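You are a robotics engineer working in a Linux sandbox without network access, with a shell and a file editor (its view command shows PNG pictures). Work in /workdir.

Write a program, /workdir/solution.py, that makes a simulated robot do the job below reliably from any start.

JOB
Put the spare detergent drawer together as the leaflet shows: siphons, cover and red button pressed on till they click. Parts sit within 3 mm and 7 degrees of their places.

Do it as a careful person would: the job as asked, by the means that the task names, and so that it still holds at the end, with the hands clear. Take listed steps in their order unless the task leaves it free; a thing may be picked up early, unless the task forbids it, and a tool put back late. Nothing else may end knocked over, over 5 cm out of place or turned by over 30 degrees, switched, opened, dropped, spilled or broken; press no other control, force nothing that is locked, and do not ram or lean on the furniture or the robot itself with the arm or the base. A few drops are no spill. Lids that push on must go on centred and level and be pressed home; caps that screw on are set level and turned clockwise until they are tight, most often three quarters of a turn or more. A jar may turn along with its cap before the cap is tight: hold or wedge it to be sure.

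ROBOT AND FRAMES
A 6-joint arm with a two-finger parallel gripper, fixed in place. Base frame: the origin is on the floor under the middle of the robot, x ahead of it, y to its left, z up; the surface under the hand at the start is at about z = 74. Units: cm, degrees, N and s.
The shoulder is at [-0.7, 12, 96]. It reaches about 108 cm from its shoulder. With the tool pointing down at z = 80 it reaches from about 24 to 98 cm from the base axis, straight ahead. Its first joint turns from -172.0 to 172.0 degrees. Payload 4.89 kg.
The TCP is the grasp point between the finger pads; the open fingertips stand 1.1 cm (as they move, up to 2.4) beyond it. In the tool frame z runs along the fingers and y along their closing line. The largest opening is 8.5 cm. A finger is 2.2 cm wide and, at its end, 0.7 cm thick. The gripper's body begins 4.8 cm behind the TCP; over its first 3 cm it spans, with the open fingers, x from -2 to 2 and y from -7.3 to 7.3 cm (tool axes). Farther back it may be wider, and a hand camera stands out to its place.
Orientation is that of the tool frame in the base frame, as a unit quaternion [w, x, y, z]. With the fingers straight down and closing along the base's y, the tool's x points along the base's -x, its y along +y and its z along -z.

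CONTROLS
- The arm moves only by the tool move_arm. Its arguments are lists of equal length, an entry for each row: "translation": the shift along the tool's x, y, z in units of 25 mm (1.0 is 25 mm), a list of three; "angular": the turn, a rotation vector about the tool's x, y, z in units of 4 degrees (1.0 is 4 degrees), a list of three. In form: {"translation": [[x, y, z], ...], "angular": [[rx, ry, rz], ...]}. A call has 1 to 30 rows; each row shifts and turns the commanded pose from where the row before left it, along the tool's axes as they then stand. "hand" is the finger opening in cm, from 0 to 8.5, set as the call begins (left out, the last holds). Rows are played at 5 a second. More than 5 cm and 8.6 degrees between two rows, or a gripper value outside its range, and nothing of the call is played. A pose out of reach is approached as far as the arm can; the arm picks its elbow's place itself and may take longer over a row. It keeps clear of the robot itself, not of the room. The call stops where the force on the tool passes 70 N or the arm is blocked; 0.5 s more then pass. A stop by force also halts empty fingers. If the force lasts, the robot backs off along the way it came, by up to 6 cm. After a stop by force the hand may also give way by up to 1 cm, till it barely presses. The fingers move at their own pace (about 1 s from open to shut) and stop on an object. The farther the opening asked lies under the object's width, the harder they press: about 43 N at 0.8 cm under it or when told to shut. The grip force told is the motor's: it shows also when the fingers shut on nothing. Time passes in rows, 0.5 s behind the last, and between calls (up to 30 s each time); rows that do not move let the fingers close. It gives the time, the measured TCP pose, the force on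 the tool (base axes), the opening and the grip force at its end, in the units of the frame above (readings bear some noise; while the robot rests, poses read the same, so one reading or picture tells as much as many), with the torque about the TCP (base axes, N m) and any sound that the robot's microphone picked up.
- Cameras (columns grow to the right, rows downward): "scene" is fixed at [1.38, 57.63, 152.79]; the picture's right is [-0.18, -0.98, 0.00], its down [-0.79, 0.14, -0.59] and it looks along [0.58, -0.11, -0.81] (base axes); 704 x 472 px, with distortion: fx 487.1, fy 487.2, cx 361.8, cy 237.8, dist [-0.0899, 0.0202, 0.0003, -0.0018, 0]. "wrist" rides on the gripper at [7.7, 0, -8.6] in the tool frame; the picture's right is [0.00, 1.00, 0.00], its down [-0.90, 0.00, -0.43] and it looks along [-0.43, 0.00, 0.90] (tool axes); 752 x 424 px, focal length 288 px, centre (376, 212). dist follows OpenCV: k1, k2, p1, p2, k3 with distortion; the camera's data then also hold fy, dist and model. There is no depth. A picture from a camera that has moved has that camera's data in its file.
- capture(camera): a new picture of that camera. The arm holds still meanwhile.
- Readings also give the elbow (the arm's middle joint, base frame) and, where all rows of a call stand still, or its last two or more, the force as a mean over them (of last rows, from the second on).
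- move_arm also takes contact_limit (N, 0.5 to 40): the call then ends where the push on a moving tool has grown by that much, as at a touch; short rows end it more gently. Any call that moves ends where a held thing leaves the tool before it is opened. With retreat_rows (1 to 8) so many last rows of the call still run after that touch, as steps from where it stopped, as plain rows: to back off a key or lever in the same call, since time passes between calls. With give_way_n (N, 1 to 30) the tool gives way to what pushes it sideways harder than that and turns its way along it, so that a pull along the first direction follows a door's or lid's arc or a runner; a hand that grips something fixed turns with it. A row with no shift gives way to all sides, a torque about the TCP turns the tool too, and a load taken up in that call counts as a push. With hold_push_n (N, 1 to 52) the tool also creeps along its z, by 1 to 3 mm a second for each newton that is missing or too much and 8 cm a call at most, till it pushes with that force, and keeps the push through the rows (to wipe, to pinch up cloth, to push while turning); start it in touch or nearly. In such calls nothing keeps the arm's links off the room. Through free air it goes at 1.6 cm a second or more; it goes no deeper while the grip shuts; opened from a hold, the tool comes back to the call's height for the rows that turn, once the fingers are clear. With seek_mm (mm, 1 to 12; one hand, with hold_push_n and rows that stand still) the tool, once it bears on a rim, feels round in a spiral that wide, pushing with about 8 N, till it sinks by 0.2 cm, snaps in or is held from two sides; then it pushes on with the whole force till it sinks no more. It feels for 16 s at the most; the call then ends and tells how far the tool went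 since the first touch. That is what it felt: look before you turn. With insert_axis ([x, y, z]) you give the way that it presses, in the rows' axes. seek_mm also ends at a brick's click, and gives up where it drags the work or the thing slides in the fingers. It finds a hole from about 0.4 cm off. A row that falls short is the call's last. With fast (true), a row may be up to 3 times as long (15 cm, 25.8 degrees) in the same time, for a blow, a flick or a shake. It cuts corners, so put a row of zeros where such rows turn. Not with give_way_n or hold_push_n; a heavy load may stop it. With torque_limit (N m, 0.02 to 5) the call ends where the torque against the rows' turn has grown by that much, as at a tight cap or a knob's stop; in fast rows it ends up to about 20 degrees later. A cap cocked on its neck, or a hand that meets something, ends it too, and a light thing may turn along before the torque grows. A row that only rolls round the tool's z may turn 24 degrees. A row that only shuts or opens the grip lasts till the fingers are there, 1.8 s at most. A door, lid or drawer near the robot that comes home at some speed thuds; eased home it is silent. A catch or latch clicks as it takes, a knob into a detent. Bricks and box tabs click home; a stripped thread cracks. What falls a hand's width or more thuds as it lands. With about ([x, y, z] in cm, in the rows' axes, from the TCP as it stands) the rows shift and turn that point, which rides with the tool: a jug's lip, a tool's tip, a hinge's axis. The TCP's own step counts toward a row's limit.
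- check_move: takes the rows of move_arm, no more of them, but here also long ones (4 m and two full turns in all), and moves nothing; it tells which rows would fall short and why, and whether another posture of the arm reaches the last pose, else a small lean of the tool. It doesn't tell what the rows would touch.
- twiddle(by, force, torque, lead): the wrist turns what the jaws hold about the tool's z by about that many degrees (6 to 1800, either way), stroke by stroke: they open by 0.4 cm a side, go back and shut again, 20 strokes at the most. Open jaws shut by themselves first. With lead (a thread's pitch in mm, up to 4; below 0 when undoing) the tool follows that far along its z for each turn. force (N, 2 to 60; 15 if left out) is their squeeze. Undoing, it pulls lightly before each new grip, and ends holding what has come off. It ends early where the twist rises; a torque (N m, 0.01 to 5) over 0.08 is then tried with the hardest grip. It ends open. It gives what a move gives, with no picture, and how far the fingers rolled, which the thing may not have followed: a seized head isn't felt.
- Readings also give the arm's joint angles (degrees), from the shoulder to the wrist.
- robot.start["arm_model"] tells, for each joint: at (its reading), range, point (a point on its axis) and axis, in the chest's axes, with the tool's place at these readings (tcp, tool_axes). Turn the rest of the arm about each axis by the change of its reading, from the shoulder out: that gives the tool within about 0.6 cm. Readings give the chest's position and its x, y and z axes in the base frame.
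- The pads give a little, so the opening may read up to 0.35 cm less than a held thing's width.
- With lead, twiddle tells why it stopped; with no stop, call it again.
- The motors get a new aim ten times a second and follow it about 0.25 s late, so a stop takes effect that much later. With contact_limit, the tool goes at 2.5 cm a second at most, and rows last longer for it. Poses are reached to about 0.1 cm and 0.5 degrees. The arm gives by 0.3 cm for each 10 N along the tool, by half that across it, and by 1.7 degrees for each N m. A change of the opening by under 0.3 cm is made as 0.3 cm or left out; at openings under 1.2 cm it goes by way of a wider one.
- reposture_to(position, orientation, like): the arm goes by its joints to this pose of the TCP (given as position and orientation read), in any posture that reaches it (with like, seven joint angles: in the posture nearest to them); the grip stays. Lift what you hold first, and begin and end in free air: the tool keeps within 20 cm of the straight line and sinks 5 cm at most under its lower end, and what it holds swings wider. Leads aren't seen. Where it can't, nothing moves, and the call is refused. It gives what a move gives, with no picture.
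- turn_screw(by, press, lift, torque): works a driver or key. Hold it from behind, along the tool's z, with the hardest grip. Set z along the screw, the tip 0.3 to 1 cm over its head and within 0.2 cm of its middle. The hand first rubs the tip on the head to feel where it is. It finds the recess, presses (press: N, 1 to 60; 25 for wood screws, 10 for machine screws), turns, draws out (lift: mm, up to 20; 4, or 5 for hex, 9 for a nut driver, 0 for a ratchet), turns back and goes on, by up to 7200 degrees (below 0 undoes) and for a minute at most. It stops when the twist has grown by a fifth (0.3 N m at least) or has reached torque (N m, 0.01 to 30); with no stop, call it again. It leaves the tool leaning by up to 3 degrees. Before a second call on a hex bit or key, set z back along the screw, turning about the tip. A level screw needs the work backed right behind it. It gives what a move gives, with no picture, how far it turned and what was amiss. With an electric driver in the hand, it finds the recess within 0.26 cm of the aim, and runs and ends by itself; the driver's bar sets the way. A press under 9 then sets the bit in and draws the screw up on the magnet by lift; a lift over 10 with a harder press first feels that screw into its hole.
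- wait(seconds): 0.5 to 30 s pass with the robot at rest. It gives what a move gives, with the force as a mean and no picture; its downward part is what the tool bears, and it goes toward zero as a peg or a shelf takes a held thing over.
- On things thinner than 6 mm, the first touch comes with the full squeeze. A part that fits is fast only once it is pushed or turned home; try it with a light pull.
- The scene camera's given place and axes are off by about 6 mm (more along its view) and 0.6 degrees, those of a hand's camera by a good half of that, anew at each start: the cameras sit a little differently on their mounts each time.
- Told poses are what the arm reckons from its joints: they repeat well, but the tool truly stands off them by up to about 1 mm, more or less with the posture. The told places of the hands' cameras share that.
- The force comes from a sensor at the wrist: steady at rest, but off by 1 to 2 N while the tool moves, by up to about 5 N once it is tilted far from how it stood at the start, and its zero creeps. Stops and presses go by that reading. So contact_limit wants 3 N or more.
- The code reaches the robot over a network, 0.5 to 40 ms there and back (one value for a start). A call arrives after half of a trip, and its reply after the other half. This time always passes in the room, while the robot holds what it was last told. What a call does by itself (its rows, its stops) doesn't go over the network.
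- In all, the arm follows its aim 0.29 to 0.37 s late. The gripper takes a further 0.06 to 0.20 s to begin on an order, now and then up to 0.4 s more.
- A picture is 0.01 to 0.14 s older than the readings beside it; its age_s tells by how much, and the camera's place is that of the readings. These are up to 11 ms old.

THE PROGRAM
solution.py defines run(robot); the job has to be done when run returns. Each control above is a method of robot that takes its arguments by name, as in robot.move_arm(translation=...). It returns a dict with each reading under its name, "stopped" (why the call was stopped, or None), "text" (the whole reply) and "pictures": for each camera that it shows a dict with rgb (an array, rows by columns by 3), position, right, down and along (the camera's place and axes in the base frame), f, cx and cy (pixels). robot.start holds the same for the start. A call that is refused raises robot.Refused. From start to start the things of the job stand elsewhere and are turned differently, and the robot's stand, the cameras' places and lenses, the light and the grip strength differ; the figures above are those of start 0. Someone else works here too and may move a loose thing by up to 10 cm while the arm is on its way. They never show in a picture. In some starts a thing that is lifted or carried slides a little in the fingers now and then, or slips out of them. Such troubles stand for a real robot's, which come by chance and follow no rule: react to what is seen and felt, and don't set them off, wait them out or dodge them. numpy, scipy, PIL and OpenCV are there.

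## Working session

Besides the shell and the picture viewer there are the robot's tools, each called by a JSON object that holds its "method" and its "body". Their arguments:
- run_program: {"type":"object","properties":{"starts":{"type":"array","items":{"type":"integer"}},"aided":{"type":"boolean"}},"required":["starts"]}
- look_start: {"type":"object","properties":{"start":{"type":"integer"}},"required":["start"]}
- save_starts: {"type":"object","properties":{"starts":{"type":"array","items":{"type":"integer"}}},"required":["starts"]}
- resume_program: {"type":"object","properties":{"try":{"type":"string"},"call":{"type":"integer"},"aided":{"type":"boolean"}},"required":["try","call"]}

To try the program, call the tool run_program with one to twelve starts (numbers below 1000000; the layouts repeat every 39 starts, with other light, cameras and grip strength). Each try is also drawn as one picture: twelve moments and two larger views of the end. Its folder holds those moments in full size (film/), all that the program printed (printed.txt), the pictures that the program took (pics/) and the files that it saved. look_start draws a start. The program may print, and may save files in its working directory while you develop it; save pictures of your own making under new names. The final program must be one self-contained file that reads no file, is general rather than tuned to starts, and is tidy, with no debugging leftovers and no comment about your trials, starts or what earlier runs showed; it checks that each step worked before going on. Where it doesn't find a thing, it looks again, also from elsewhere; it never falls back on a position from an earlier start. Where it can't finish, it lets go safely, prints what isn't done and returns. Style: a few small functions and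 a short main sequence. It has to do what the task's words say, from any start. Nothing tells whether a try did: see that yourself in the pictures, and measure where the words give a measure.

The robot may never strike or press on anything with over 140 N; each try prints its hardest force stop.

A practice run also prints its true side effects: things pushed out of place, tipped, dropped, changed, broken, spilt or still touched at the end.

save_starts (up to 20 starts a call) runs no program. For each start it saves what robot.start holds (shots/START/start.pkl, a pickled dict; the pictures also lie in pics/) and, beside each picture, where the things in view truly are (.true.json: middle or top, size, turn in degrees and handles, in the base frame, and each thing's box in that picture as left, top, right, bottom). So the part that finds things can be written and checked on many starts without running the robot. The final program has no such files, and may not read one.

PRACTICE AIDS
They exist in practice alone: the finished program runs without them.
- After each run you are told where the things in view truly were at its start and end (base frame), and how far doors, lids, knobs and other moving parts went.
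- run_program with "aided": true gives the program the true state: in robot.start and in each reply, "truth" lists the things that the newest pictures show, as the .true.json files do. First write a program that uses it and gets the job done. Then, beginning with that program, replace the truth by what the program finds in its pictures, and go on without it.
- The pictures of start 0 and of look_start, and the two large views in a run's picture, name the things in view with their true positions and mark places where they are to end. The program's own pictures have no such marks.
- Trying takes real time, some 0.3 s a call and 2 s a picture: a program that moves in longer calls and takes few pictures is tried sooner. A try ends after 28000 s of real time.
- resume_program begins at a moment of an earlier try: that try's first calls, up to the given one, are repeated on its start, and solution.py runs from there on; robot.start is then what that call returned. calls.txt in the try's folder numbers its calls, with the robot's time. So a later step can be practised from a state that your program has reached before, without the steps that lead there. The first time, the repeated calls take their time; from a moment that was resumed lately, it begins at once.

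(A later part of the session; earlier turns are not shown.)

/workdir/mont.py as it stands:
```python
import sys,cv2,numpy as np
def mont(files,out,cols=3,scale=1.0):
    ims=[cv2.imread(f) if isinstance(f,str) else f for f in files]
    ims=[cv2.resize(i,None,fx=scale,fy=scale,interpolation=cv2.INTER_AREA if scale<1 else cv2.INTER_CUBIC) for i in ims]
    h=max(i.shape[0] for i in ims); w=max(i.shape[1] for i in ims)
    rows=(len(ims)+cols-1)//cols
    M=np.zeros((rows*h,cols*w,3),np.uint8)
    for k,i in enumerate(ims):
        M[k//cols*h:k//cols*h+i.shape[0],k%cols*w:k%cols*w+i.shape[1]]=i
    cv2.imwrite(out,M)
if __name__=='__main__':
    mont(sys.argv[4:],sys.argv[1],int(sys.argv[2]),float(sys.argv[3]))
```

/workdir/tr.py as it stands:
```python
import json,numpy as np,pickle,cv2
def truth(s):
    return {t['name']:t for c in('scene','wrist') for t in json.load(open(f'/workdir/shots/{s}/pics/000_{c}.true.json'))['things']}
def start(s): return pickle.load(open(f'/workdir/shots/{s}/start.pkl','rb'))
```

View /workdir/tmp/a.png

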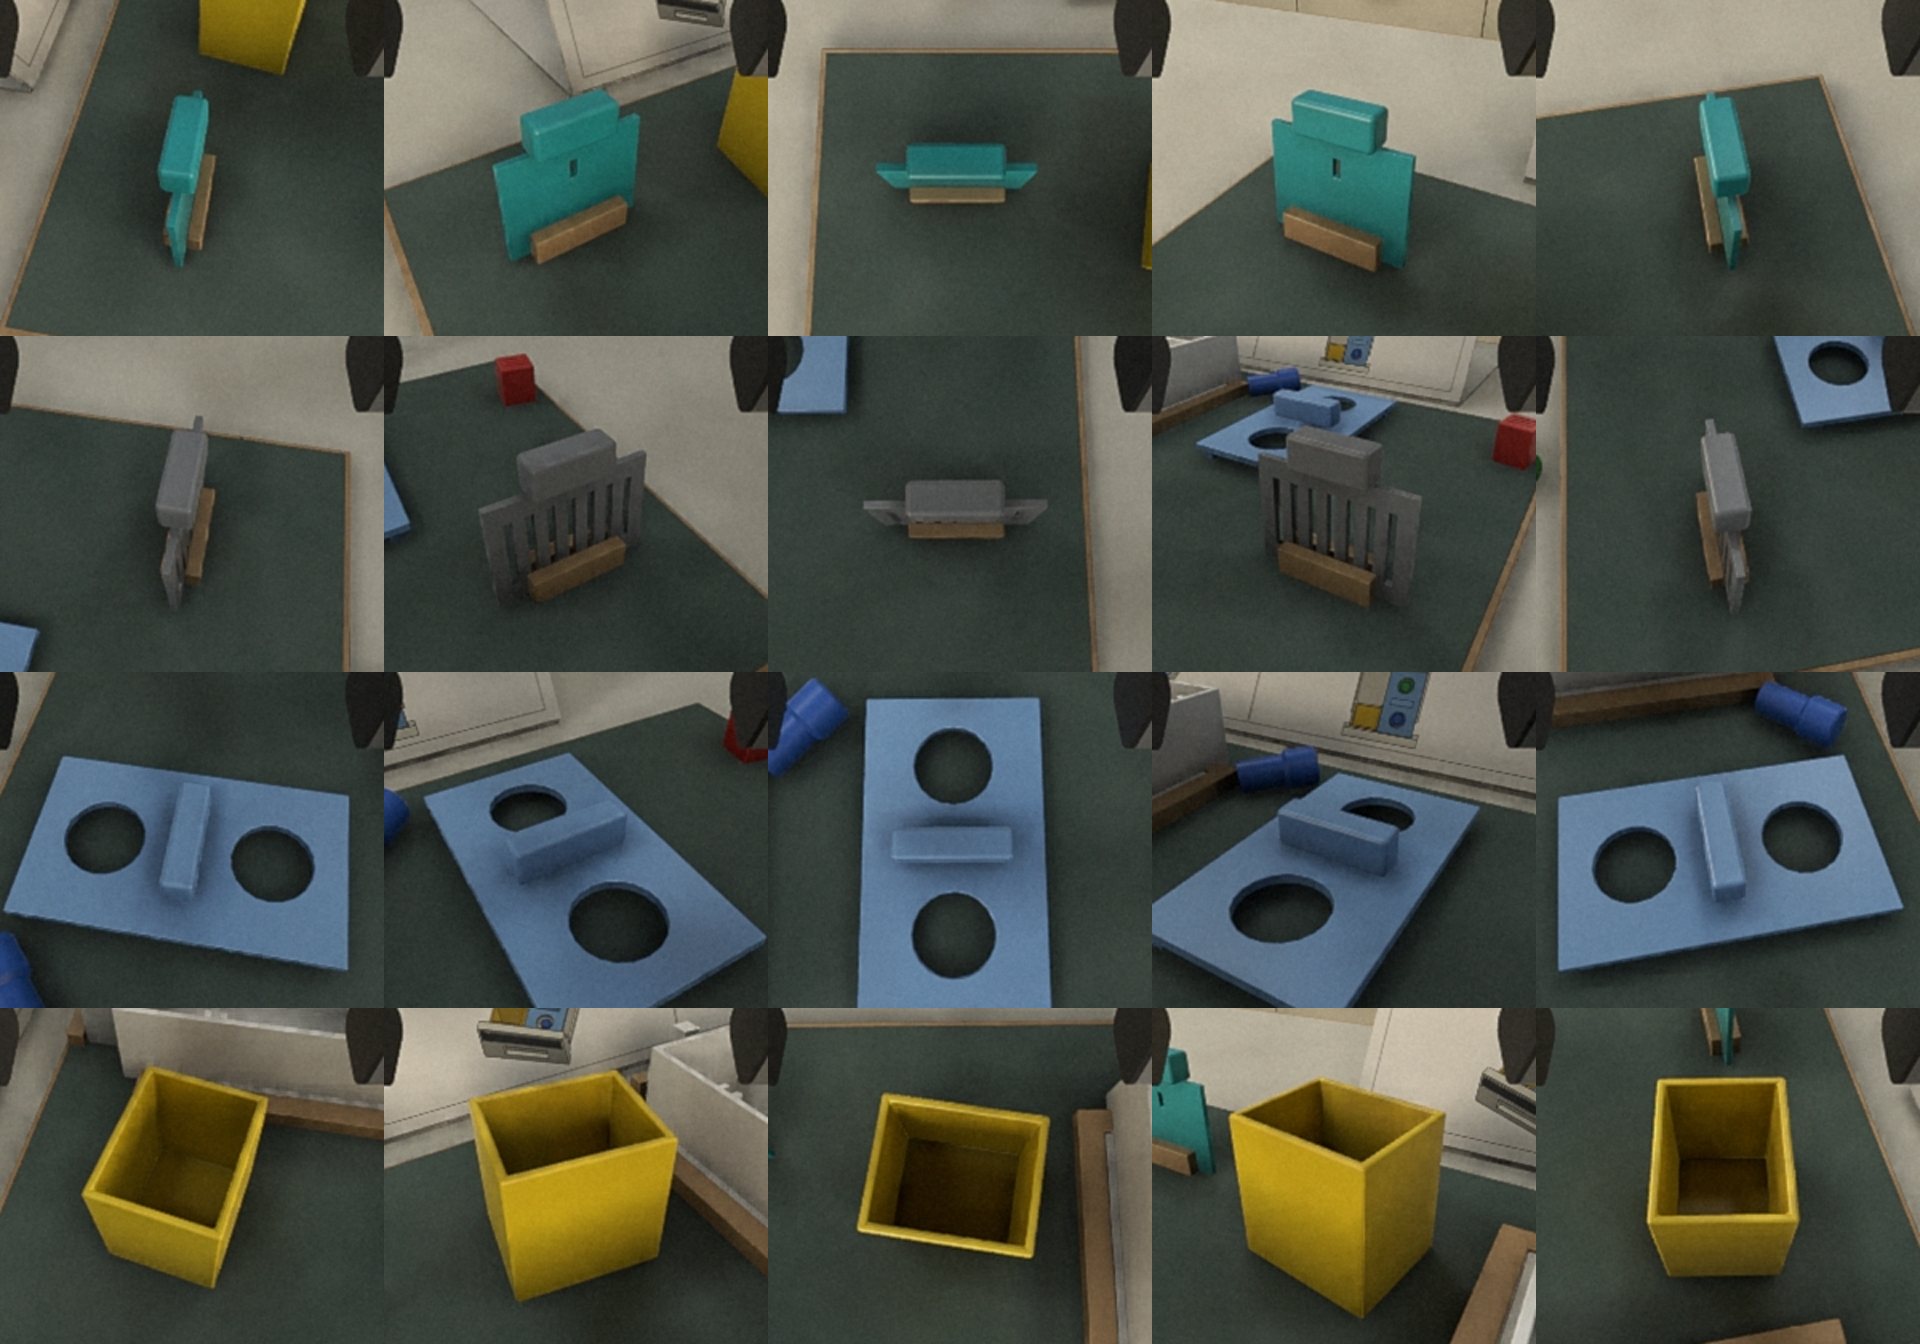

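View /workdir/tmp/b.png

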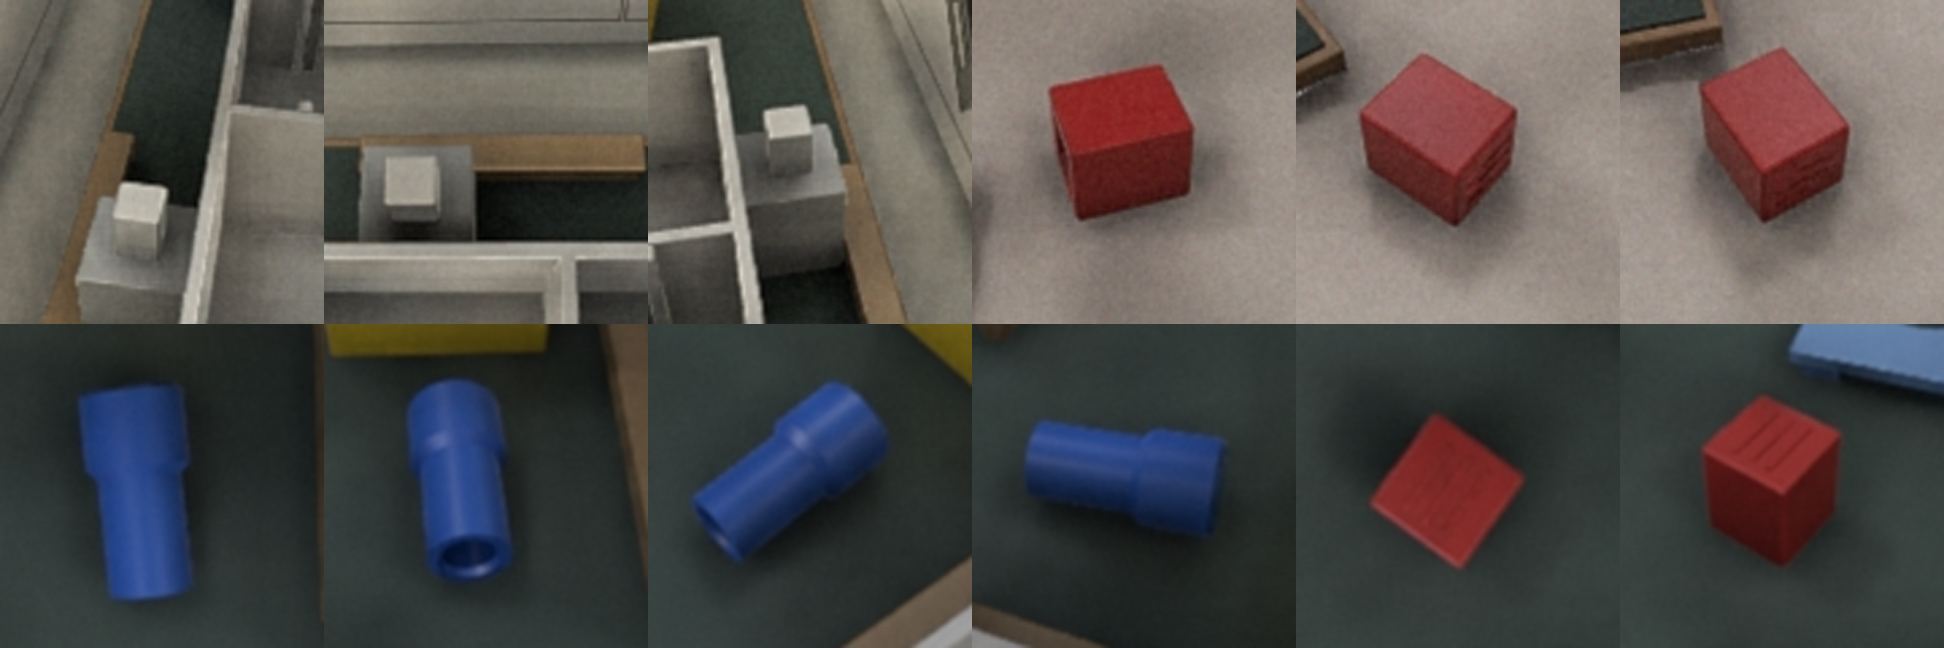

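```bash
mkdir -p /workdir/src; cd /workdir; cat > src/10_geom.py <<'E'
import itertools

import cv2
import numpy as np
from scipy.spatial.transform import Rotation

X, Y, Z = np.eye(3)


# ---------------------------------------------------------------- geometry

def unit(v):
    v = np.asarray(v, float)
    return v / np.maximum(np.linalg.norm(v, axis=-1, keepdims=True), 1e-12)


def frame(rot=np.eye(3), pos=(0, 0, 0)):
    out = np.eye(4)
    out[:3, :3], out[:3, 3] = rot, pos
    return out


def shift(x=0.0, y=0.0, z=0.0):
    return frame(pos=(x, y, z))


def turn(axis, degrees):
    return frame(Rotation.from_rotvec(unit(axis) * np.radians(degrees)).as_matrix())


def inv(pose):
    return frame(pose[:3, :3].T, -pose[:3, :3].T @ pose[:3, 3])


def apply(pose, points):
    return np.asarray(points, float) @ pose[:3, :3].T + pose[:3, 3]


def rotvec(pose):
    return Rotation.from_matrix(pose[:3, :3]).as_rotvec()


def from_twist(twist):
    return frame(Rotation.from_rotvec(twist[3:]).as_matrix(), twist[:3])


def to_twist(pose):
    return np.r_[pose[:3, 3], rotvec(pose)]


def apart(a, b):
    """Distance in cm and angle in degrees between two poses."""
    twist = to_twist(inv(a) @ b)
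    return np.linalg.norm(twist[:3]), np.degrees(np.linalg.norm(twist[3:]))


def spread(cm, degrees):
    """Standard deviations of a twist."""
    return np.r_[np.broadcast_to(cm, 3), np.radians(np.broadcast_to(degrees, 3))]


class Shape:
    """A rigid body of boxes (x0, x1, y0, y1, z0, z1[, fillet]) and upright rods
    (x, y, radius, z0, z1), with bores (x, y, radius, z) and printed patches (flat boxes)."""

    def __init__(self, boxes=(), rods=(), bores=(), patches=(), step=0.25):
        self.boxes = np.array([b[:6] for b in boxes], float).reshape(-1, 3, 2)
        self.rods = np.array(rods, float).reshape(-1, 5)
        self.hulls = [np.array(list(itertools.product(*b))) for b in self.boxes]
        self.hulls += [np.vstack([ring(x, y, r, z, 16) for z in ends]) for x, y, r, *ends in self.rods]
        self.corners = np.vstack(self.hulls)
        self.low, self.high = self.corners.min(0), self.corners.max(0)
        self.middle = (self.low + self.high) / 2
        rows = [e for b in boxes for e in box_edges(b, step) if self.is_ridge(*e)]
        for x, y, r, z0, z1 in self.rods:
            rims = rim_edges(x, y, r, z0, 1, -1, step) + rim_edges(x, y, r, z1, 1, 1, step)
            rows += [e for e in rims if self.is_ridge(*e)]
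            rows += [((x, y, z), side * Z, 0 * Z, 0 * Z, r)
                     for side in (-1, 1) for z in np.arange(z0 + step / 2, z1, step)]
        for x, y, r, z in bores:
            rows += rim_edges(x, y, r, z, -1, 1, step)
        for patch in patches:
            rows += patch_edges(patch, step)
        self.at, self.along, self.face_a, self.face_b, self.fillet = map(np.array, zip(*rows))

    def is_ridge(self, at, along, a, b, fillet):
        corner = at + fillet * (a + b)
        return (self.distance(corner + 0.02 * np.array([a + b, a - b, b - a])) > 0).all()

    def distance(self, points):
        """Signed distance of points from the body."""
        out = np.full(len(points), np.inf)
        for box in self.boxes:
            d = np.maximum(box[:, 0] - points, points - box[:, 1])
            out = np.minimum(out, np.linalg.norm(np.maximum(d, 0), axis=1) + np.minimum(d.max(1), 0))
        for x, y, r, z0, z1 in self.rods:
            d = np.c_[np.hypot(points[:, 0] - x, points[:, 1] - y) - r,
                      np.maximum(z0 - points[:, 2], points[:, 2] - z1)]
            out = np.minimum(out, np.linalg.norm(np.maximum(d, 0), axis=1) + np.minimum(d.max(1), 0))
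        return out

    def hides(self, points, eye, grow=0.0):
        """Which points the body hides from the eye."""
        ray = points - eye
        ray = np.where(np.abs(ray) < 1e-9, 1e-9, ray)
        hidden = np.zeros(len(points), bool)
        for box in self.boxes:
            a, b = (box[:, 0] - grow - eye) / ray, (box[:, 1] + grow - eye) / ray
            near, far = np.minimum(a, b).max(1), np.maximum(a, b).min(1)
            hidden |= (near < far) & (near < 1) & (far > 0)
        for x, y, r, z0, z1 in self.rods:
            off, flat = eye[:2] - (x, y), ray[:, :2]
            square = (flat ** 2).sum(1)
            mid = -(flat @ off) / square
            half = mid ** 2 - (off @ off - (r + grow) ** 2) / square
            half = np.sqrt(np.maximum(half, 0))
            a, b = (z0 - grow - eye[2]) / ray[:, 2], (z1 + grow - eye[2]) / ray[:, 2]
            near, far = np.maximum(mid - half, np.minimum(a, b)), np.minimum(mid + half, np.maximum(a, b))
            hidden |= (near < far) & (near < 1) & (far > 0)
        return hidden

    def edges(self, eye):
        """The edge points that the eye sees: place, direction, outward normal, whether
        the edge is an outline, and the sample's number."""
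        to_eye = unit(eye - self.at)
        see_a, see_b = (self.face_a * to_eye).sum(1) > 0, (self.face_b * to_eye).sum(1) > 0
        mean = self.face_a + self.face_b
        round_side = ~mean.any(1)
        side = unit(np.cross(self.along, to_eye))
        side[(side * mean).sum(1) < 0] *= -1
        outline = (see_a != see_b) | round_side
        points = self.at + self.fillet[:, None] * np.where(outline[:, None], side, unit(mean))
        lifted = self.at + self.fillet[:, None] * np.where(round_side[:, None], side, mean)
        lifted += 0.02 * np.where(round_side[:, None], side, mean)
        keep = np.flatnonzero(see_a | see_b | round_side)
        keep = keep[~self.hides(lifted[keep], eye)]
        return points[keep], self.along[keep], side[keep], outline[keep], keep


def ring(x, y, radius, z, count):
    angle = np.arange(count) * 2 * np.pi / count
    return np.c_[x + radius * np.cos(angle), y + radius * np.sin(angle), np.full(count, z)]


def marks(low, high, step):
    count = max(1, int((high - low) / step))
    return low + (np.arange(count) + 0.5) * (high - low) / count


def box_edges(box, step):
    span, fillet = np.reshape(box[:6], (3, 2)), box[6] if len(box) > 6 else 0.0
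    axes = np.eye(3)
    for k, i, j in itertools.product(range(3), (0, 1), (0, 1)):
        m, n = (k + 1) % 3, (k + 2) % 3
        a, b = axes[m] * (2 * i - 1), axes[n] * (2 * j - 1)
        corner = axes[m] * span[m, i] + axes[n] * span[n, j] - fillet * (a + b)
        for s in marks(span[k, 0] + fillet, span[k, 1] - fillet, step):
            yield corner + s * axes[k], axes[k], a, b, fillet


def rim_edges(x, y, radius, z, outward, up, step):
    spokes = ring(0, 0, 1, 0, max(12, int(2 * np.pi * radius / step)))
    return [((x, y, z) + radius * s, np.cross(Z, s), outward * s, up * Z, 0.0) for s in spokes]


def patch_edges(patch, step):
    span, normal = np.reshape(patch[:6], (3, 2)), np.asarray(patch[6], float)
    rows = []
    for k, m in itertools.permutations(np.flatnonzero(normal == 0)):
        for end, s in itertools.product(span[m], marks(*span[k], step)):
            at = span[:, 0].copy()
            at[k], at[m] = s, end
            rows.append((at, np.eye(3)[k], normal, normal, 0.0))
    return rows
E
cat > build.py <<'E'
import glob,sys
def source(last='99'):
    return '\n\n'.join(open(f).read() for f in sorted(glob.glob('/workdir/src/*.py')) if f.split('/')[-1][:2]<=last)
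if __name__=='__main__':
    s=source()
    if len(sys.argv)>1: s+='\n\n'+open(sys.argv[1]).read()
    open('/workdir/solution.py','w').write(s)
E
cat > lib.py <<'E'
import sys,glob,pickle,json
sys.path.insert(0,'/workdir')
for _f in sorted(glob.glob('/workdir/src/*.py')):
    exec(compile(open(_f).read(),_f,'exec'))
from mont import mont
np.set_printoptions(precision=3,suppress=True,linewidth=150)
E
python3 - <<'E'
import pickle,numpy as np
from scipy.spatial.transform import Rotation as Rot
import glob
o=[]
for f in glob.glob('/workdir/runs/005*/*.pkl'):
    r=pickle.load(open(f,'rb')); p=r['pictures']['wrist']; q=r['orientation']
    R=Rot.from_quat([q[1],q[2],q[3],q[0]]).as_matrix()
    C=np.stack([p['right'],p['down'],p['along']],1)
    o.append(np.r_[R.T@(p['position']-r['position']),np.degrees(Rot.from_matrix(R.T@C).as_rotvec()),(R.T@C)[:,2],p['age_s']])
print(np.mean(o,0).round(4),np.std(o,0).round(4)); print(r['text'])
E
```

```text
Traceback (most recent call last):
  File "<stdin>", line 6, in <module>
KeyError: 'orientation'
```

```bash
cd /workdir; python3 - <<'E'
import pickle,numpy as np
from scipy.spatial.transform import Rotation as Rot
r=pickle.load(open('runs/005_start15/tub0.pkl','rb')); print({k:v for k,v in r.items() if k not in('pictures','truth')}); print({k:v for k,v in r['pictures']['wrist'].items() if k!='rgb'})
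from tr import *
o=[]
for s in range(39):
    r=start(s); p=r['pictures']['wrist']; q=r['orientation']
    R=Rot.from_quat([q[1],q[2],q[3],q[0]]).as_matrix()
    C=np.stack([p['right'],p['down'],p['along']],1)
    o.append(np.r_[R.T@(p['position']-r['position']),np.degrees(Rot.from_matrix(R.T@C).as_rotvec()),(R.T@C)[:,2],p['age_s']])
np.set_printoptions(suppress=True)
print(np.mean(o,0).round(4),np.std(o,0).round(4))
E
```

```text
{'stopped': None, 'text': 'taken', 'taken': ''}
{'position': array([ 58.75,  52.22, 100.61]), 'right': array([ 9.668e-01,  2.555e-01, -6.000e-04]), 'down': array([ 0.2471, -0.9338,  0.2587]), 'along': array([ 0.0655, -0.2503, -0.9659]), 'f': 288.0, 'cx': 376.0, 'cy': 212.0, 'age_s': 0.041}
[  7.6777   0.0006  -8.7589 -19.985  -19.9824  88.3846  -0.4302   0.
   0.9027   0.05  ] [0.0276 0.0259 0.0389 0.0608 0.0706 0.0665 0.001  0.001  0.0005 0.0261]
```

```bash
cd /workdir; cat > src/20_view.py <<'E'
# ---------------------------------------------------------------- pictures

class View:
    """An undistorted, white-balanced picture with the pose of its camera."""

    def __init__(self, picture, gain=None, mount=None, blind=()):
        rgb = np.asarray(picture["rgb"])
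        self.f, self.centre = picture["f"], np.array([picture["cx"], picture["cy"]]) - 0.5
        if picture.get("dist") is not None:
            lens = np.array([[self.f, 0, self.centre[0]], [0, self.f, self.centre[1]], [0, 0, 1]])
            rgb = cv2.undistort(rgb, lens, np.asarray(picture["dist"], float))
        self.gain = white_gain(rgb) if gain is None else gain
        self.rgb = cv2.GaussianBlur((rgb * self.gain).astype(np.float32), (0, 0), 0.6)
        axes = np.stack([picture[k] for k in ("right", "down", "along")], 1)
        self.told = frame(Rotation.from_matrix(axes).as_matrix(), picture["position"])
        self.pose = self.told if mount is None else self.told @ mount
        self.clear = np.ones(rgb.shape[:2], np.uint8)
        self.tones = {}
        for hull in blind:
            cv2.fillConvexPoly(self.clear, cv2.convexHull(np.round(self.pixels(hull)).astype(np.int32)), 0)

    def pixels(self, local):
        return self.centre + self.f * local[..., :2] / np.maximum(local[..., 2:], 0.5)

    def project(self, points):
        return self.pixels(apply(inv(self.pose), points))

    def on_plane(self, pixel, z):
        ray = self.pose[:3, :3] @ np.r_[(np.asarray(pixel) - self.centre) / self.f, 1]
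        return self.pose[:3, 3] + ray * (z - self.pose[2, 3]) / ray[2]

    def shows(self, pixels, margin=4):
        height, width = self.clear.shape
        col, row = np.round(pixels).astype(int).T
        inside = (col >= margin) & (col < width - margin) & (row >= margin) & (row < height - margin)
        return inside & (self.clear[np.clip(row, 0, height - 1), np.clip(col, 0, width - 1)] > 0)


def white_gain(rgb):
    """Gains that turn the pale table top into a light neutral grey."""
    flat = cv2.blur(rgb, (7, 7))[::3, ::3].reshape(-1, 3).astype(float)
    level = flat.min(1)
    low, high = np.percentile(level, (78, 96))
    return 0.7 / np.median(flat[(level >= low) & (level <= high)], axis=0)


def sample(image, pixels):
    pixels = pixels.astype(np.float32)
    return cv2.remap(image, pixels[..., 0], pixels[..., 1], cv2.INTER_LINEAR, borderMode=cv2.BORDER_REPLICATE)
E
cat > geofit.py <<'E'
# offline: measure box planes from many views
from lib import *
def load(run,names,gain=None):
    out=[]
    for n in names:
        p=pickle.load(open(f'/workdir/runs/{run}/{n}.pkl','rb'))['pictures']['wrist']
        v=View(p,gain); gain=v.gain
        m=(cv2.blur(p['rgb'].max(2),(5,5))<0).astype(np.uint8)
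        cv2.fillPoly(v.clear,[np.array([[0,424],[0,400],[130,350],[200,310],[240,262],[283,262],[283,310],[240,424]]),np.array([[752,424],[752,400],[622,350],[552,310],[512,262],[469,262],[469,310],[512,424]])],0)
        out.append(v)
    return out
def meas(v,shape,pose,reach,occ=(),top=False):
    T=inv(v.pose)@pose; eye=inv(T)[:3,3]
    P,A,S,O,K=shape.edges(eye)
    c=apply(T,P); px=v.pixels(c)
    t=v.pixels(apply(T,P+0.01*A))-px; ln=np.linalg.norm(t,axis=1)/(0.01*v.f/c[:,2]); t=unit(t); n=np.c_[-t[:,1],t[:,0]]
    n*=np.sign(((v.pixels(apply(T,P+.01*S))-px)*n).sum(1))[:,None]
    ok=v.shows(px)&(ln>.25)&(c[:,2]>2)
    for sh,po in occ:
        ok&=~sh.hides(apply(inv(po)@pose,P),apply(inv(po),v.pose[:3,3]),0.0)
    P,A,S,O,K,c,px,t,n=[a[ok] for a in (P,A,S,O,K,c,px,t,n)]
    if len(P)==0: return None
    s=np.arange(-reach-1.5,reach+1.51,.5)
    prof=sum(sample(v.rgb,px[:,None]+s[None,:,None]*n[:,None]+k*t[:,None]) for k in (-1.2,0,1.2))/3
    g=prof[:,2:]-prof[:,:-2]; s=s[1:-1]
    e=np.linalg.norm(g,axis=2)
    if top:
        fa,fb=shape.face_a[K],shape.face_b[K]; up=np.maximum(fa[:,2],fb[:,2])>.7
        hor=np.where((fa[:,2]>.7)[:,None],fb,fa)
        sg=np.sign(((v.pixels(apply(T,P+.01*hor))-px)*n).sum(1))
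        e=np.where(up[:,None],np.maximum(-sg[:,None]*g.sum(2)/1.73,0),e)
    pk=(e[:,1:-1]>=e[:,:-2])&(e[:,1:-1]>e[:,2:])
    sc=pk*np.sqrt(e[:,1:-1])*np.exp(-.5*(s[1:-1]/(.6*reach))**2)
    j=sc.argmax(1)+1; i=np.arange(len(j)); a,b,d=e[i,j-1],e[i,j],e[i,j+1]
    r=s[j]+.5*np.clip(.5*(a-d)/np.minimum(a-2*b+d,-1e-9),-.5,.5)
    w=(sc.max(1)>0)*b**2/(b**2+.05**2)*(b>.015)
    gc=v.f/c[:,2:]*np.c_[n,-(n*c[:,:2]).sum(1)/c[:,2]]
    go=gc@T[:3,:3]
    return dict(r=r,w=w,Jo=np.c_[go,np.cross(P,go)],Jc=-np.c_[gc,np.cross(c,gc)],go=go,K=K,P=P,px=px,n=n,O=O)
def bundle(views,spec,pose,mount=None,free_mount=True,free_shape=False,reaches=(6,6,4,3,2,2,1.5,1.5,1.5),top=False,vs=(.03,.06),pp=(5,20),occ=(),verbose=True):
    mount=np.eye(4) if mount is None else mount; errs=[np.eye(4) for v in views]; pose0=pose.copy()
    boxes=np.array([list(b[:6])+[b[6] if len(b)>6 else 0] for b in spec.get('boxes',[])],float).reshape(-1,7)
    keys=sorted({(k//2,round(b[k],3)) for b in boxes for k in range(6)}); val0=np.array([k[1] for k in keys]); val=val0.copy()
    idx=np.array([[keys.index((k//2,round(b[k],3))) for k in range(6)] for b in boxes],int).reshape(-1,6)
    nk=len(keys); N=12+6*len(views)+nk
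    for it,reach in enumerate(reaches):
        bx=np.c_[val[idx],boxes[:,6]] if len(boxes) else []
        shape=Shape(**{**spec,'boxes':[tuple(b) for b in bx]})
        H=np.zeros((N,N));G=np.zeros(N); stats=[];ms=[]; sup=np.zeros(nk)
        for k,v in enumerate(views):
            v.pose=v.told@errs[k]@mount; m=meas(v,shape,pose,reach,occ,top); ms.append(m)
            if m is None: continue
            J=np.zeros((len(m['r']),N)); J[:,:6]=m['Jo']; J[:,6:12]=m['Jc']; J[:,12+6*k:18+6*k]=m['Jc']
            if free_shape and reach<=3:
                K=m['K']; cor=shape.at[K]+shape.fillet[K,None]*(shape.face_a[K]+shape.face_b[K]); ax=np.abs(shape.face_a[K]+shape.face_b[K])
                for q,(a,_) in enumerate(keys):
                    sel=(np.abs(cor[:,a]-val[q])<1e-6)&(np.abs(ax[:,a]-1)<1e-6); J[sel,N-nk+q]=m['go'][sel,a]; sup[q]+=(m['w']*sel).sum()
            w=m['w']/(1+(m['r']/(.25*reach))**2)/.7**2
            H+=J.T@(J*w[:,None]); G+=J.T@(w*m['r']); stats.append(np.sqrt(np.sum(w*m['r']**2)/max(w.sum(),1e-9)))
        sg=np.r_[spread(*pp),spread(.3,.4) if free_mount else spread(1e-5,1e-5),np.tile(spread(*vs),len(views)),np.full(nk,.15)]
        cur=np.r_[to_twist(inv(pose0)@pose),to_twist(mount)*free_mount,np.concatenate([to_twist(e) for e in errs]),val-val0]
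        H+=np.diag(sg**-2.); d=np.linalg.solve(H,G-cur/sg**2)
        pose=pose@from_twist(d[:6]); mount=mount@from_twist(d[6:12]); errs=[e@from_twist(d[12+6*k:18+6*k]) for k,e in enumerate(errs)]; val=val+d[N-nk:]
    C=np.sqrt(np.diag(np.linalg.inv(H))); dg=np.r_[1,1,1,[57.3]*3]
    if verbose:
        print('rms',np.array(stats).round(2)); print('pose',to_twist(pose)*dg)
        if free_mount: print('mount',to_twist(mount)*dg,'+-',C[6:12]*dg); print('view errs',np.std([to_twist(e) for e in errs],0)*dg)
        if free_shape:
            for a in range(3): print('xyz'[a],' '.join(f'{val0[q]:g}>{val[q]:.3f}({sup[q]:.0f})' for q in range(nk) if keys[q][0]==a))
    return pose,mount,shape,ms
def draw(v,ms,scale=3,pad=12):
    ms=[m for m in ms if m is not None]
    im=np.clip(v.rgb*255,0,255).astype(np.uint8)[...,::-1]; px=np.vstack([m['px'] for m in ms])
    lo=np.maximum(px.min(0)-pad,0).astype(int); hi=(px.max(0)+pad).astype(int)
    im=cv2.resize(im[lo[1]:hi[1],lo[0]:hi[0]],None,fx=scale,fy=scale,interpolation=cv2.INTER_CUBIC)
    for m in ms:
      for p,w,r in zip(m['px'],m['w'],m['r']):
        q=(p-lo+.5)*scale-.5; cv2.circle(im,tuple(np.round(q*8).astype(int)),6,(0,255,0) if w>.3 and abs(r)<.7 else (0,0,255),-1,cv2.LINE_AA,3)
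    return im[::-1,::-1].copy()
E
cat > t1.py <<'E'
from geofit import *
W,L,H=6.7,8.6,4.6; t=.25
tub=dict(boxes=[(-W,-W+t,-L,L,0,H),(W-t,W,-L,L,0,H),(-W,W,L-t,L,0,H),(-7.2,7.2,-L,-L+t,0,H),(-.55,-.3,-L,L,0,H),
 (-.3,W,3.78,4.02,0,H),(-.3,W,-2.44,-2.2,0,H),(-W,W,-L,L,0,.3),
 (-4.8,-2.4,L,10.9,0,3.4),(-4.1,-3.1,9.3,10.3,3.4,4.8)]+
 [(x0,x1,y0,y1,0,4.3) for x0,x1 in((-W+t,-6.1),(-.9,-.55)) for y0,y1 in((4.27,4.52),(3.68,3.93),(-3.42,-3.18))]+
 [(x0,x1,y0,y1,0,4.3) for x0,x1 in((-.3,.05),(6.1,W-t)) for y0,y1 in((6.38,6.62),(5.65,5.9))],
 rods=[(3.07,.8,.48,.3,3.2),(3.07,-5.3,.48,.3,3.2)])
V=load('005_start15',[f'tub{i}' for i in range(9)]+[f'stem{i}' for i in range(3)])
pose=shift(60.1,47.3,75.1)@turn(Z,-45)@shift(0,-1.15,0)
pose,mount,sh,ms=bundle(V,tub,pose,free_shape=True,top=True,reaches=(10,8,6,6,4,3,3,2.5,2,2,1.5,1.5,1.5))
pickle.dump((pose,mount),open('tmp/cal15.pkl','wb'))
mont([draw(V[i],[ms[i]],2.5) for i in (1,3,4,10)],'tmp/a.png',2)
E
python3 t1.py
```

```text
rms [0.18 0.22 0.19 0.23 0.2  0.2  0.22 0.16 0.22 0.26 0.32 0.26]
pose [ 59.096  46.464  75.166   0.067   0.13  -45.108]
mount [-0.167  0.187  0.158 -0.092 -0.108  0.311] +- [0.017 0.022 0.043 0.03  0.045 0.071]
view errs [0.055 0.042 0.019 0.048 0.053 0.02 ]
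x -7.2>-7.222(99) -6.7>-6.640(862) -6.45>-6.351(683) -6.1>-5.964(629) -4.8>-4.617(102) -4.1>-3.898(78) -3.1>-2.921(82) -2.4>-2.198(116) -0.9>-0.901(315) -0.55>-0.518(652) -0.3>-0.222(691) 0.05>0.171(179) 6.1>6.019(371) 6.45>6.409(593) 6.7>6.708(696) 7.2>7.293(73)
y -8.6>-8.582(819) -8.35>-8.290(555) -3.42>-3.474(180) -3.18>-3.187(158) -2.44>-2.419(248) -2.2>-2.115(250) 3.68>3.550(176) 3.78>3.741(240) 3.93>3.869(177) 4.02>4.059(276) 4.27>4.252(182) 4.52>4.538(130) 5.65>5.675(143) 5.9>5.996(160) 6.38>6.378(169) 6.62>6.672(117) 8.35>8.293(430) 8.6>8.607(547) 9.3>9.414(88) 10.3>10.393(68) 10.9>11.108(123)
z 0>0.016(364) 0.3>0.300(0) 3.4>3.022(182) 4.3>4.624(284) 4.6>4.648(6998) 4.8>4.440(122)
```

View /workdir/tmp/a.png

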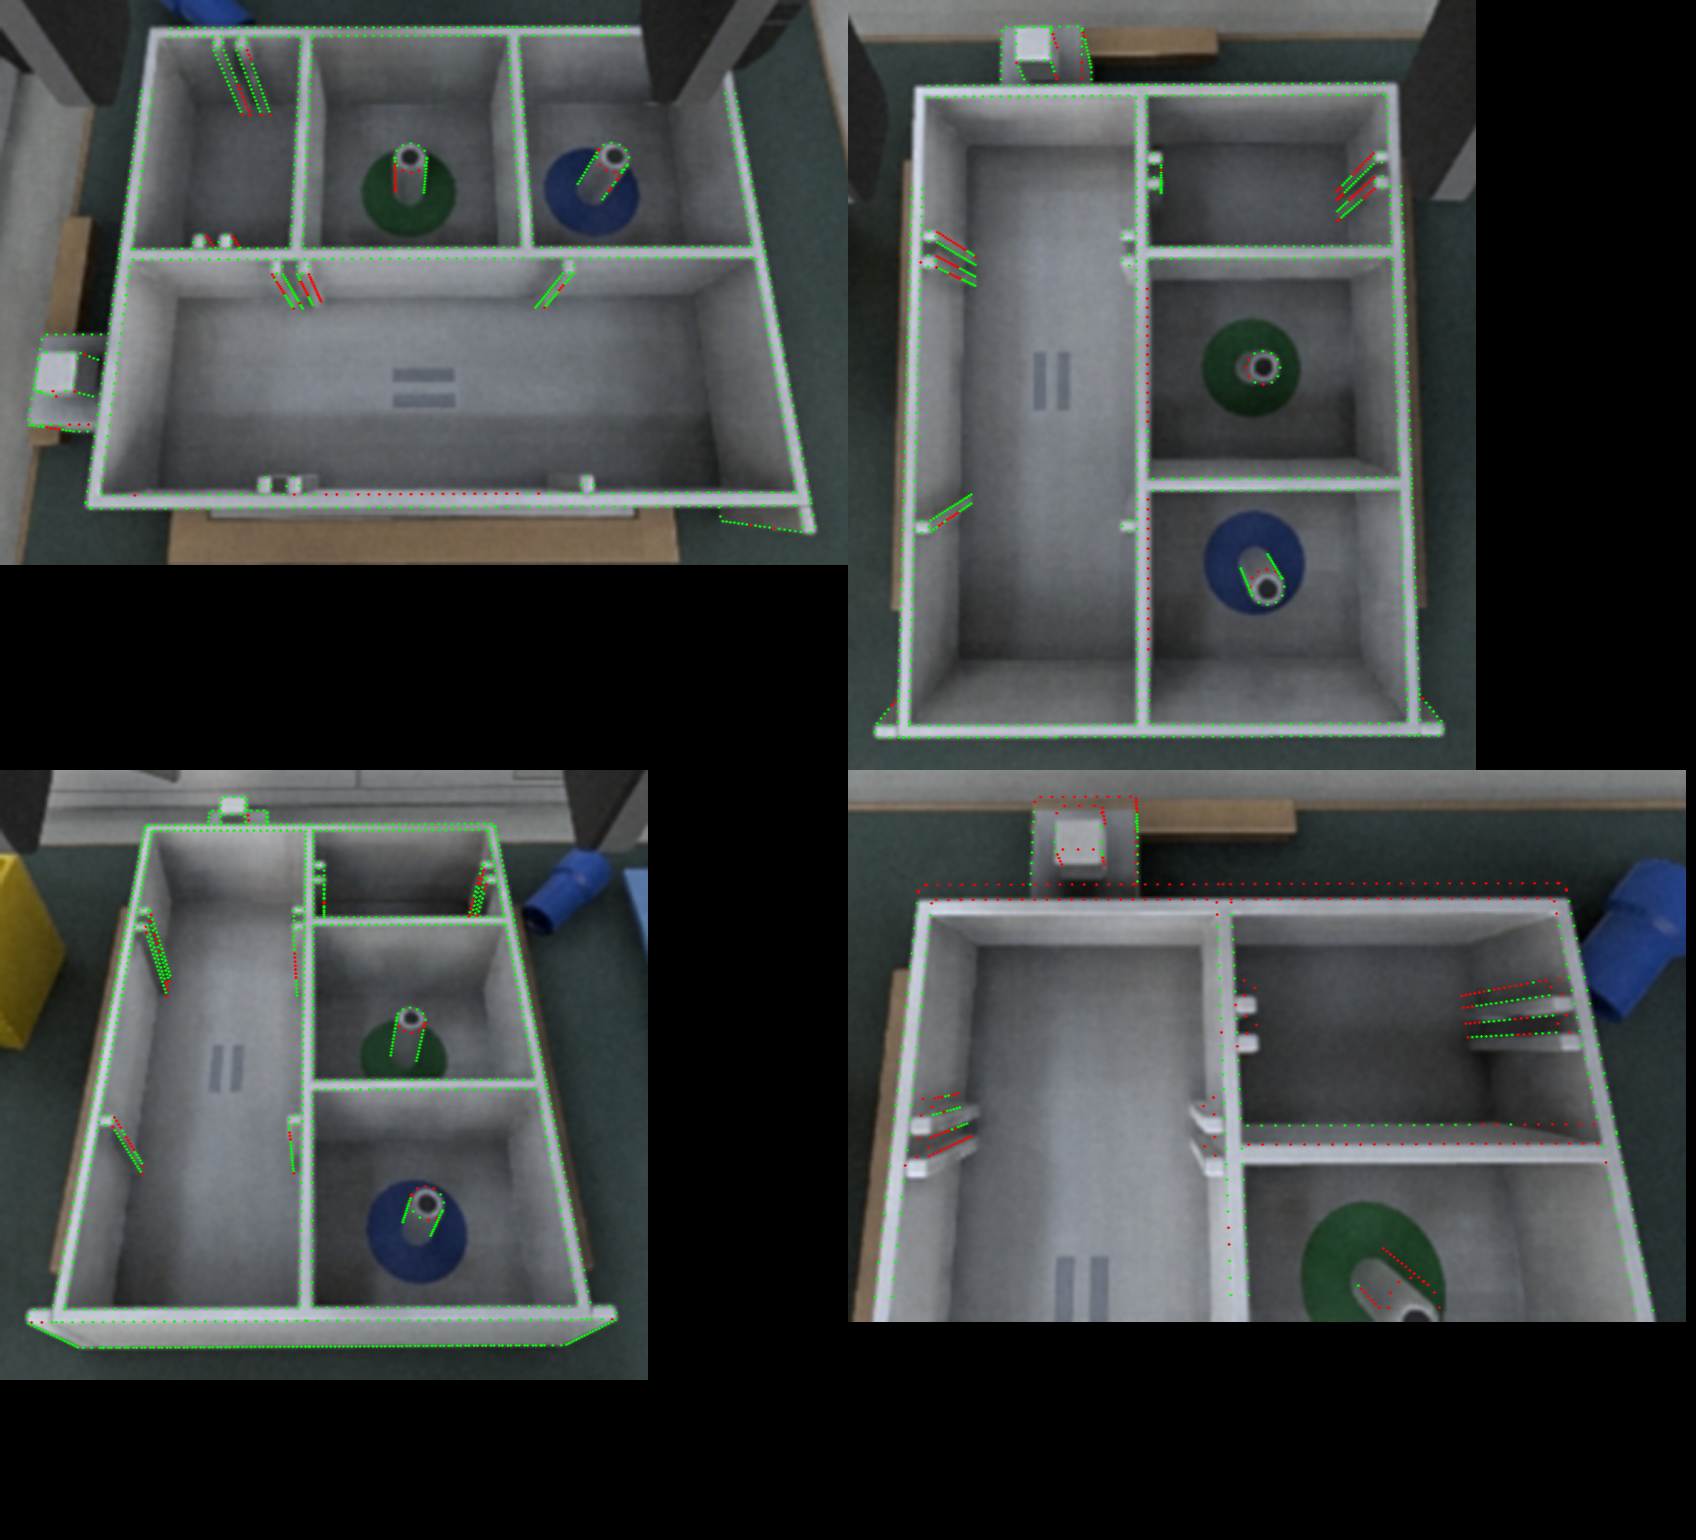

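```bash
cd /workdir; python3 - <<'E'
import re
s=open('geofit.py').read()
s=s.replace("occ=(),verbose=True):","occ=(),verbose=True,pin=()):")
s=s.replace("np.tile(spread(*vs),len(views)),np.full(nk,.15)]","np.tile(spread(*vs),len(views))*(1 if reach<=4 else .2),[1e-4 if k in pin else .15 for k in keys]]")
open('geofit.py','w').write(s)
E
cat > t1.py <<'E'
from geofit import *
W,L,H=6.62,8.53,4.6; t=.29
tub=dict(boxes=[(-W,-W+t,-L,L,0,H),(W-t,W,-L,L,0,H),(-W,W,L-t,L,0,H),(-7.22,7.22,-L,-L+t,0,H),(-.55,-.26,-L,L,0,H),
 (-.26,W,3.7,4.0,0,H),(-.26,W,-2.41,-2.11,0,H),(-W,W,-L,L,0,.3),
 (-4.6,-2.2,L,11.0,0,3.0),(-3.9,-2.94,9.35,10.3,3.0,4.4)]+
 [(x0,x1,y0,y1,0,4.58) for x0,x1 in((-W+t,-5.95),(-.93,-.55)) for y0,y1 in((4.21,4.5),(3.52,3.82),(-3.46,-3.17))]+
 [(x0,x1,y0,y1,0,4.58) for x0,x1 in((-.26,.13),(5.95,W-t)) for y0,y1 in((6.32,6.61),(5.63,5.93))],
 rods=[(3.04,.8,.5,.3,3.2),(3.04,-5.3,.5,.3,3.2)])
V=load('005_start15',[f'tub{i}' for i in range(9)]+[f'stem{i}' for i in range(3)])
pose,mount=pickle.load(open('tmp/cal15.pkl','rb'))
pose,mount,sh,ms=bundle(V,tub,pose,mount,free_shape=True,top=True,reaches=(8,8,6,6,4,4,3,3,2.5,2,2,1.5,1.5,1.5),pin=[(0,7.22),(0,-7.22),(2,0),(1,-L)])
pickle.dump((pose,mount),open('tmp/cal15b.pkl','wb'))
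mont([draw(V[i],[ms[i]],2) for i in (9,10,11)],'tmp/a.png',3)
# pegs
for y in (.8,-5.3):
    p,_,_,m=bundle([v for v in V],dict(rods=[(0,0,.5,-1.5,0)],bores=[(0,0,.3,0)],step=.12),pose@shift(3.04,y,3.2),mount,free_mount=False,reaches=(3,2,2,1.5,1.5),pp=(.3,.01),vs=(.03,.05),occ=[(Shape(tub['boxes']),pose)],verbose=False)
    print('peg',(inv(pose)@p)[:3,3])
    p,_,_,m=bundle([v for v in V],dict(rods=[(0,0,1.55,-.01,0)],step=.2),pose@shift(3.04,y,.3),mount,free_mount=False,reaches=(4,3,2,2,1.5,1.5),pp=(.3,.01),vs=(.03,.05),occ=[(sh,pose)],verbose=False)
    print('disc',(inv(pose)@p)[:3,3],np.mean([np.average(k['r'],weights=k['w']+1e-9) for k in m if k]))
E
python3 t1.py
cat > t2.py <<'E'
from geofit import *
tp,mount=pickle.load(open('tmp/cal15b.pkl','rb'))
out=[]
def go(name,n,spec,pose,show,pin=()):
    print('==',name)
    V=load('005_start15',[f'{name}{i}' for i in range(n)])
    p,_,sh,ms=bundle(V,spec,pose,mount,free_mount=False,free_shape=True,reaches=(5,5,4,4,3,3,2.5,2,2,1.5,1.5),pp=(.5,5),pin=pin,vs=(.03,.04))
    print('rel',to_twist(inv(tp)@p)*[1,1,1,57.3,57.3,57.3])
    for i in show: out.append(draw(V[i],[ms[i]],2.6))
go('gate',5,dict(boxes=[(-2.8,2.8,-.12,.12,0,4.6),(-1.5,1.5,-.6,.6,4.6,5.9,.15)]),shift(46,68,75.1)@turn(Z,-45),(1,4),[(2,0)])
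go('grille',5,dict(boxes=[(-3.2,3.2,-.12,.12,0,4.6),(-1.5,1.5,-.6,.6,4.6,5.9,.15)]),shift(71.5,23.4,75.1)@turn(Z,-45),(1,4),[(2,0)])
go('cover',5,dict(boxes=[(-3.55,3.55,-6.15,6.15,.8,1.05),(-2.2,2.2,-.6,.6,1.05,2.5,.12)],bores=[(0,3.05,1.6,1.05),(0,-3.05,1.6,1.05)]),shift(73.2,37.1,75.1)@turn(Z,-45),(0,1))
a,b,t=2.8,2.3,.25
go('insert',5,dict(boxes=[(-a,-a+t,-b,b,0,5.8),(a-t,a,-b,b,0,5.8),(-a,a,-b,-b+t,0,5.8),(-a,a,b-t,b,0,5.8),(-a,a,-b,b,0,.25)]),shift(52.5,58.9,75.1)@turn(Z,-54),(0,1),[(2,0)])
mont(out,'tmp/b.png',4)
E
python3 t2.py
```

```text
rms [0.18 0.21 0.19 0.22 0.2  0.2  0.22 0.16 0.23 0.25 0.21 0.23]
pose [ 59.104  46.413  75.234   0.028   0.123 -44.995]
mount [-0.216  0.222  0.241 -0.073 -0.062  0.214] +- [0.017 0.022 0.036 0.029 0.045 0.069]
view errs [0.014 0.009 0.021 0.02  0.017 0.017]
x -7.22>-7.220(99) -6.62>-6.620(866) -6.33>-6.331(657) -5.95>-5.940(646) -4.6>-4.610(98) -3.9>-3.891(81) -2.94>-2.923(88) -2.2>-2.206(117) -0.93>-0.921(320) -0.55>-0.539(627) -0.26>-0.242(663) 0.13>0.158(186) 5.95>5.942(387) 6.33>6.343(565) 6.62>6.641(702) 7.22>7.220(73)
y -8.53>-8.530(823) -8.24>-8.243(561) -3.46>-3.456(178) -3.17>-3.168(165) -2.41>-2.407(271) -2.11>-2.109(270) 3.52>3.517(178) 3.7>3.717(291) 3.82>3.818(180) 4>4.021(301) 4.21>4.221(189) 4.5>4.506(145) 5.63>5.632(148) 5.93>5.927(158) 6.32>6.324(177) 6.61>6.624(137) 8.24>8.233(523) 8.53>8.549(663) 9.35>9.353(95) 10.3>10.332(77) 11>11.037(143)
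z 0>0.000(359) 0.3>0.300(0) 3>3.012(189) 4.4>4.417(133) 4.58>4.619(334) 4.6>4.633(7227)
peg [3.044 0.812 3.116]
disc [3.04 0.8  0.3 ] nan
peg [ 3.026 -5.312  3.12 ]
disc [ 3.04 -5.3   0.3 ] nan
== gate
rms [0.25 0.34 0.25 0.28 0.23]
pose [ 45.935  67.839  75.259  -1.954   0.857 -45.091]
x -2.8>-2.817(73) -1.5>-1.592(27) 1.5>1.602(28) 2.8>2.814(68)
y -0.6>-0.624(91) -0.12>-0.121(155) 0.12>0.132(80) 0.6>0.598(57)
z 0>0.000(54) 4.6>4.606(102) 5.9>5.885(104)
rel [-24.462   5.843  -0.024  -2.057  -0.078  -0.104]
== grille
rms [0.28 0.23 0.3  0.28 0.26]
pose [ 71.359  23.292  75.478  -1.868   0.885 -44.984]
x -3.2>-3.198(49) -1.5>-1.607(29) 1.5>1.597(29) 3.2>3.205(49)
y -0.6>-0.617(90) -0.12>-0.156(134) 0.12>0.152(82) 0.6>0.605(60)
z 0>0.000(56) 4.6>4.394(120) 5.9>5.705(107)
rel [25.012 -7.687  0.294 -1.99  -0.021  0.003]
== cover
rms [0.29 0.3  0.22 0.32 0.28]
pose [ 73.108  37.069  75.286  -0.01   -0.072 -45.015]
x -3.55>-3.561(330) -2.2>-2.194(21) 2.2>2.173(27) 3.55>3.566(333)
y -6.15>-6.170(185) -0.6>-0.597(92) 0.6>0.616(64) 6.15>6.190(140)
z 0.8>0.806(232) 1.05>0.981(739) 2.5>2.458(150)
rel [16.51   3.293  0.088  0.039 -0.189 -0.02 ]
== insert
rms [0.19 0.21 0.16 0.29 0.2 ]
pose [ 52.495  58.86   75.326  -0.041   0.038 -54.075]
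x -2.8>-2.794(349) -2.55>-2.528(76) 2.55>2.529(74) 2.8>2.796(380)
y -2.3>-2.304(497) -2.05>-2.003(96) 2.05>2.011(90) 2.3>2.294(263)
z 0>0.000(246) 0.25>0.250(0) 5.8>5.729(723)
rel [-13.474   4.131   0.065  -0.02   -0.1    -9.08 ]
numpy/_core/fromnumeric.py:3860: RuntimeWarning: Mean of empty slice.
  return _methods._mean(a, axis=axis, dtype=dtype,
numpy/_core/_methods.py:144: RuntimeWarning: invalid value encountered in scalar divide
  ret = ret.dtype.type(ret / rcount)
```

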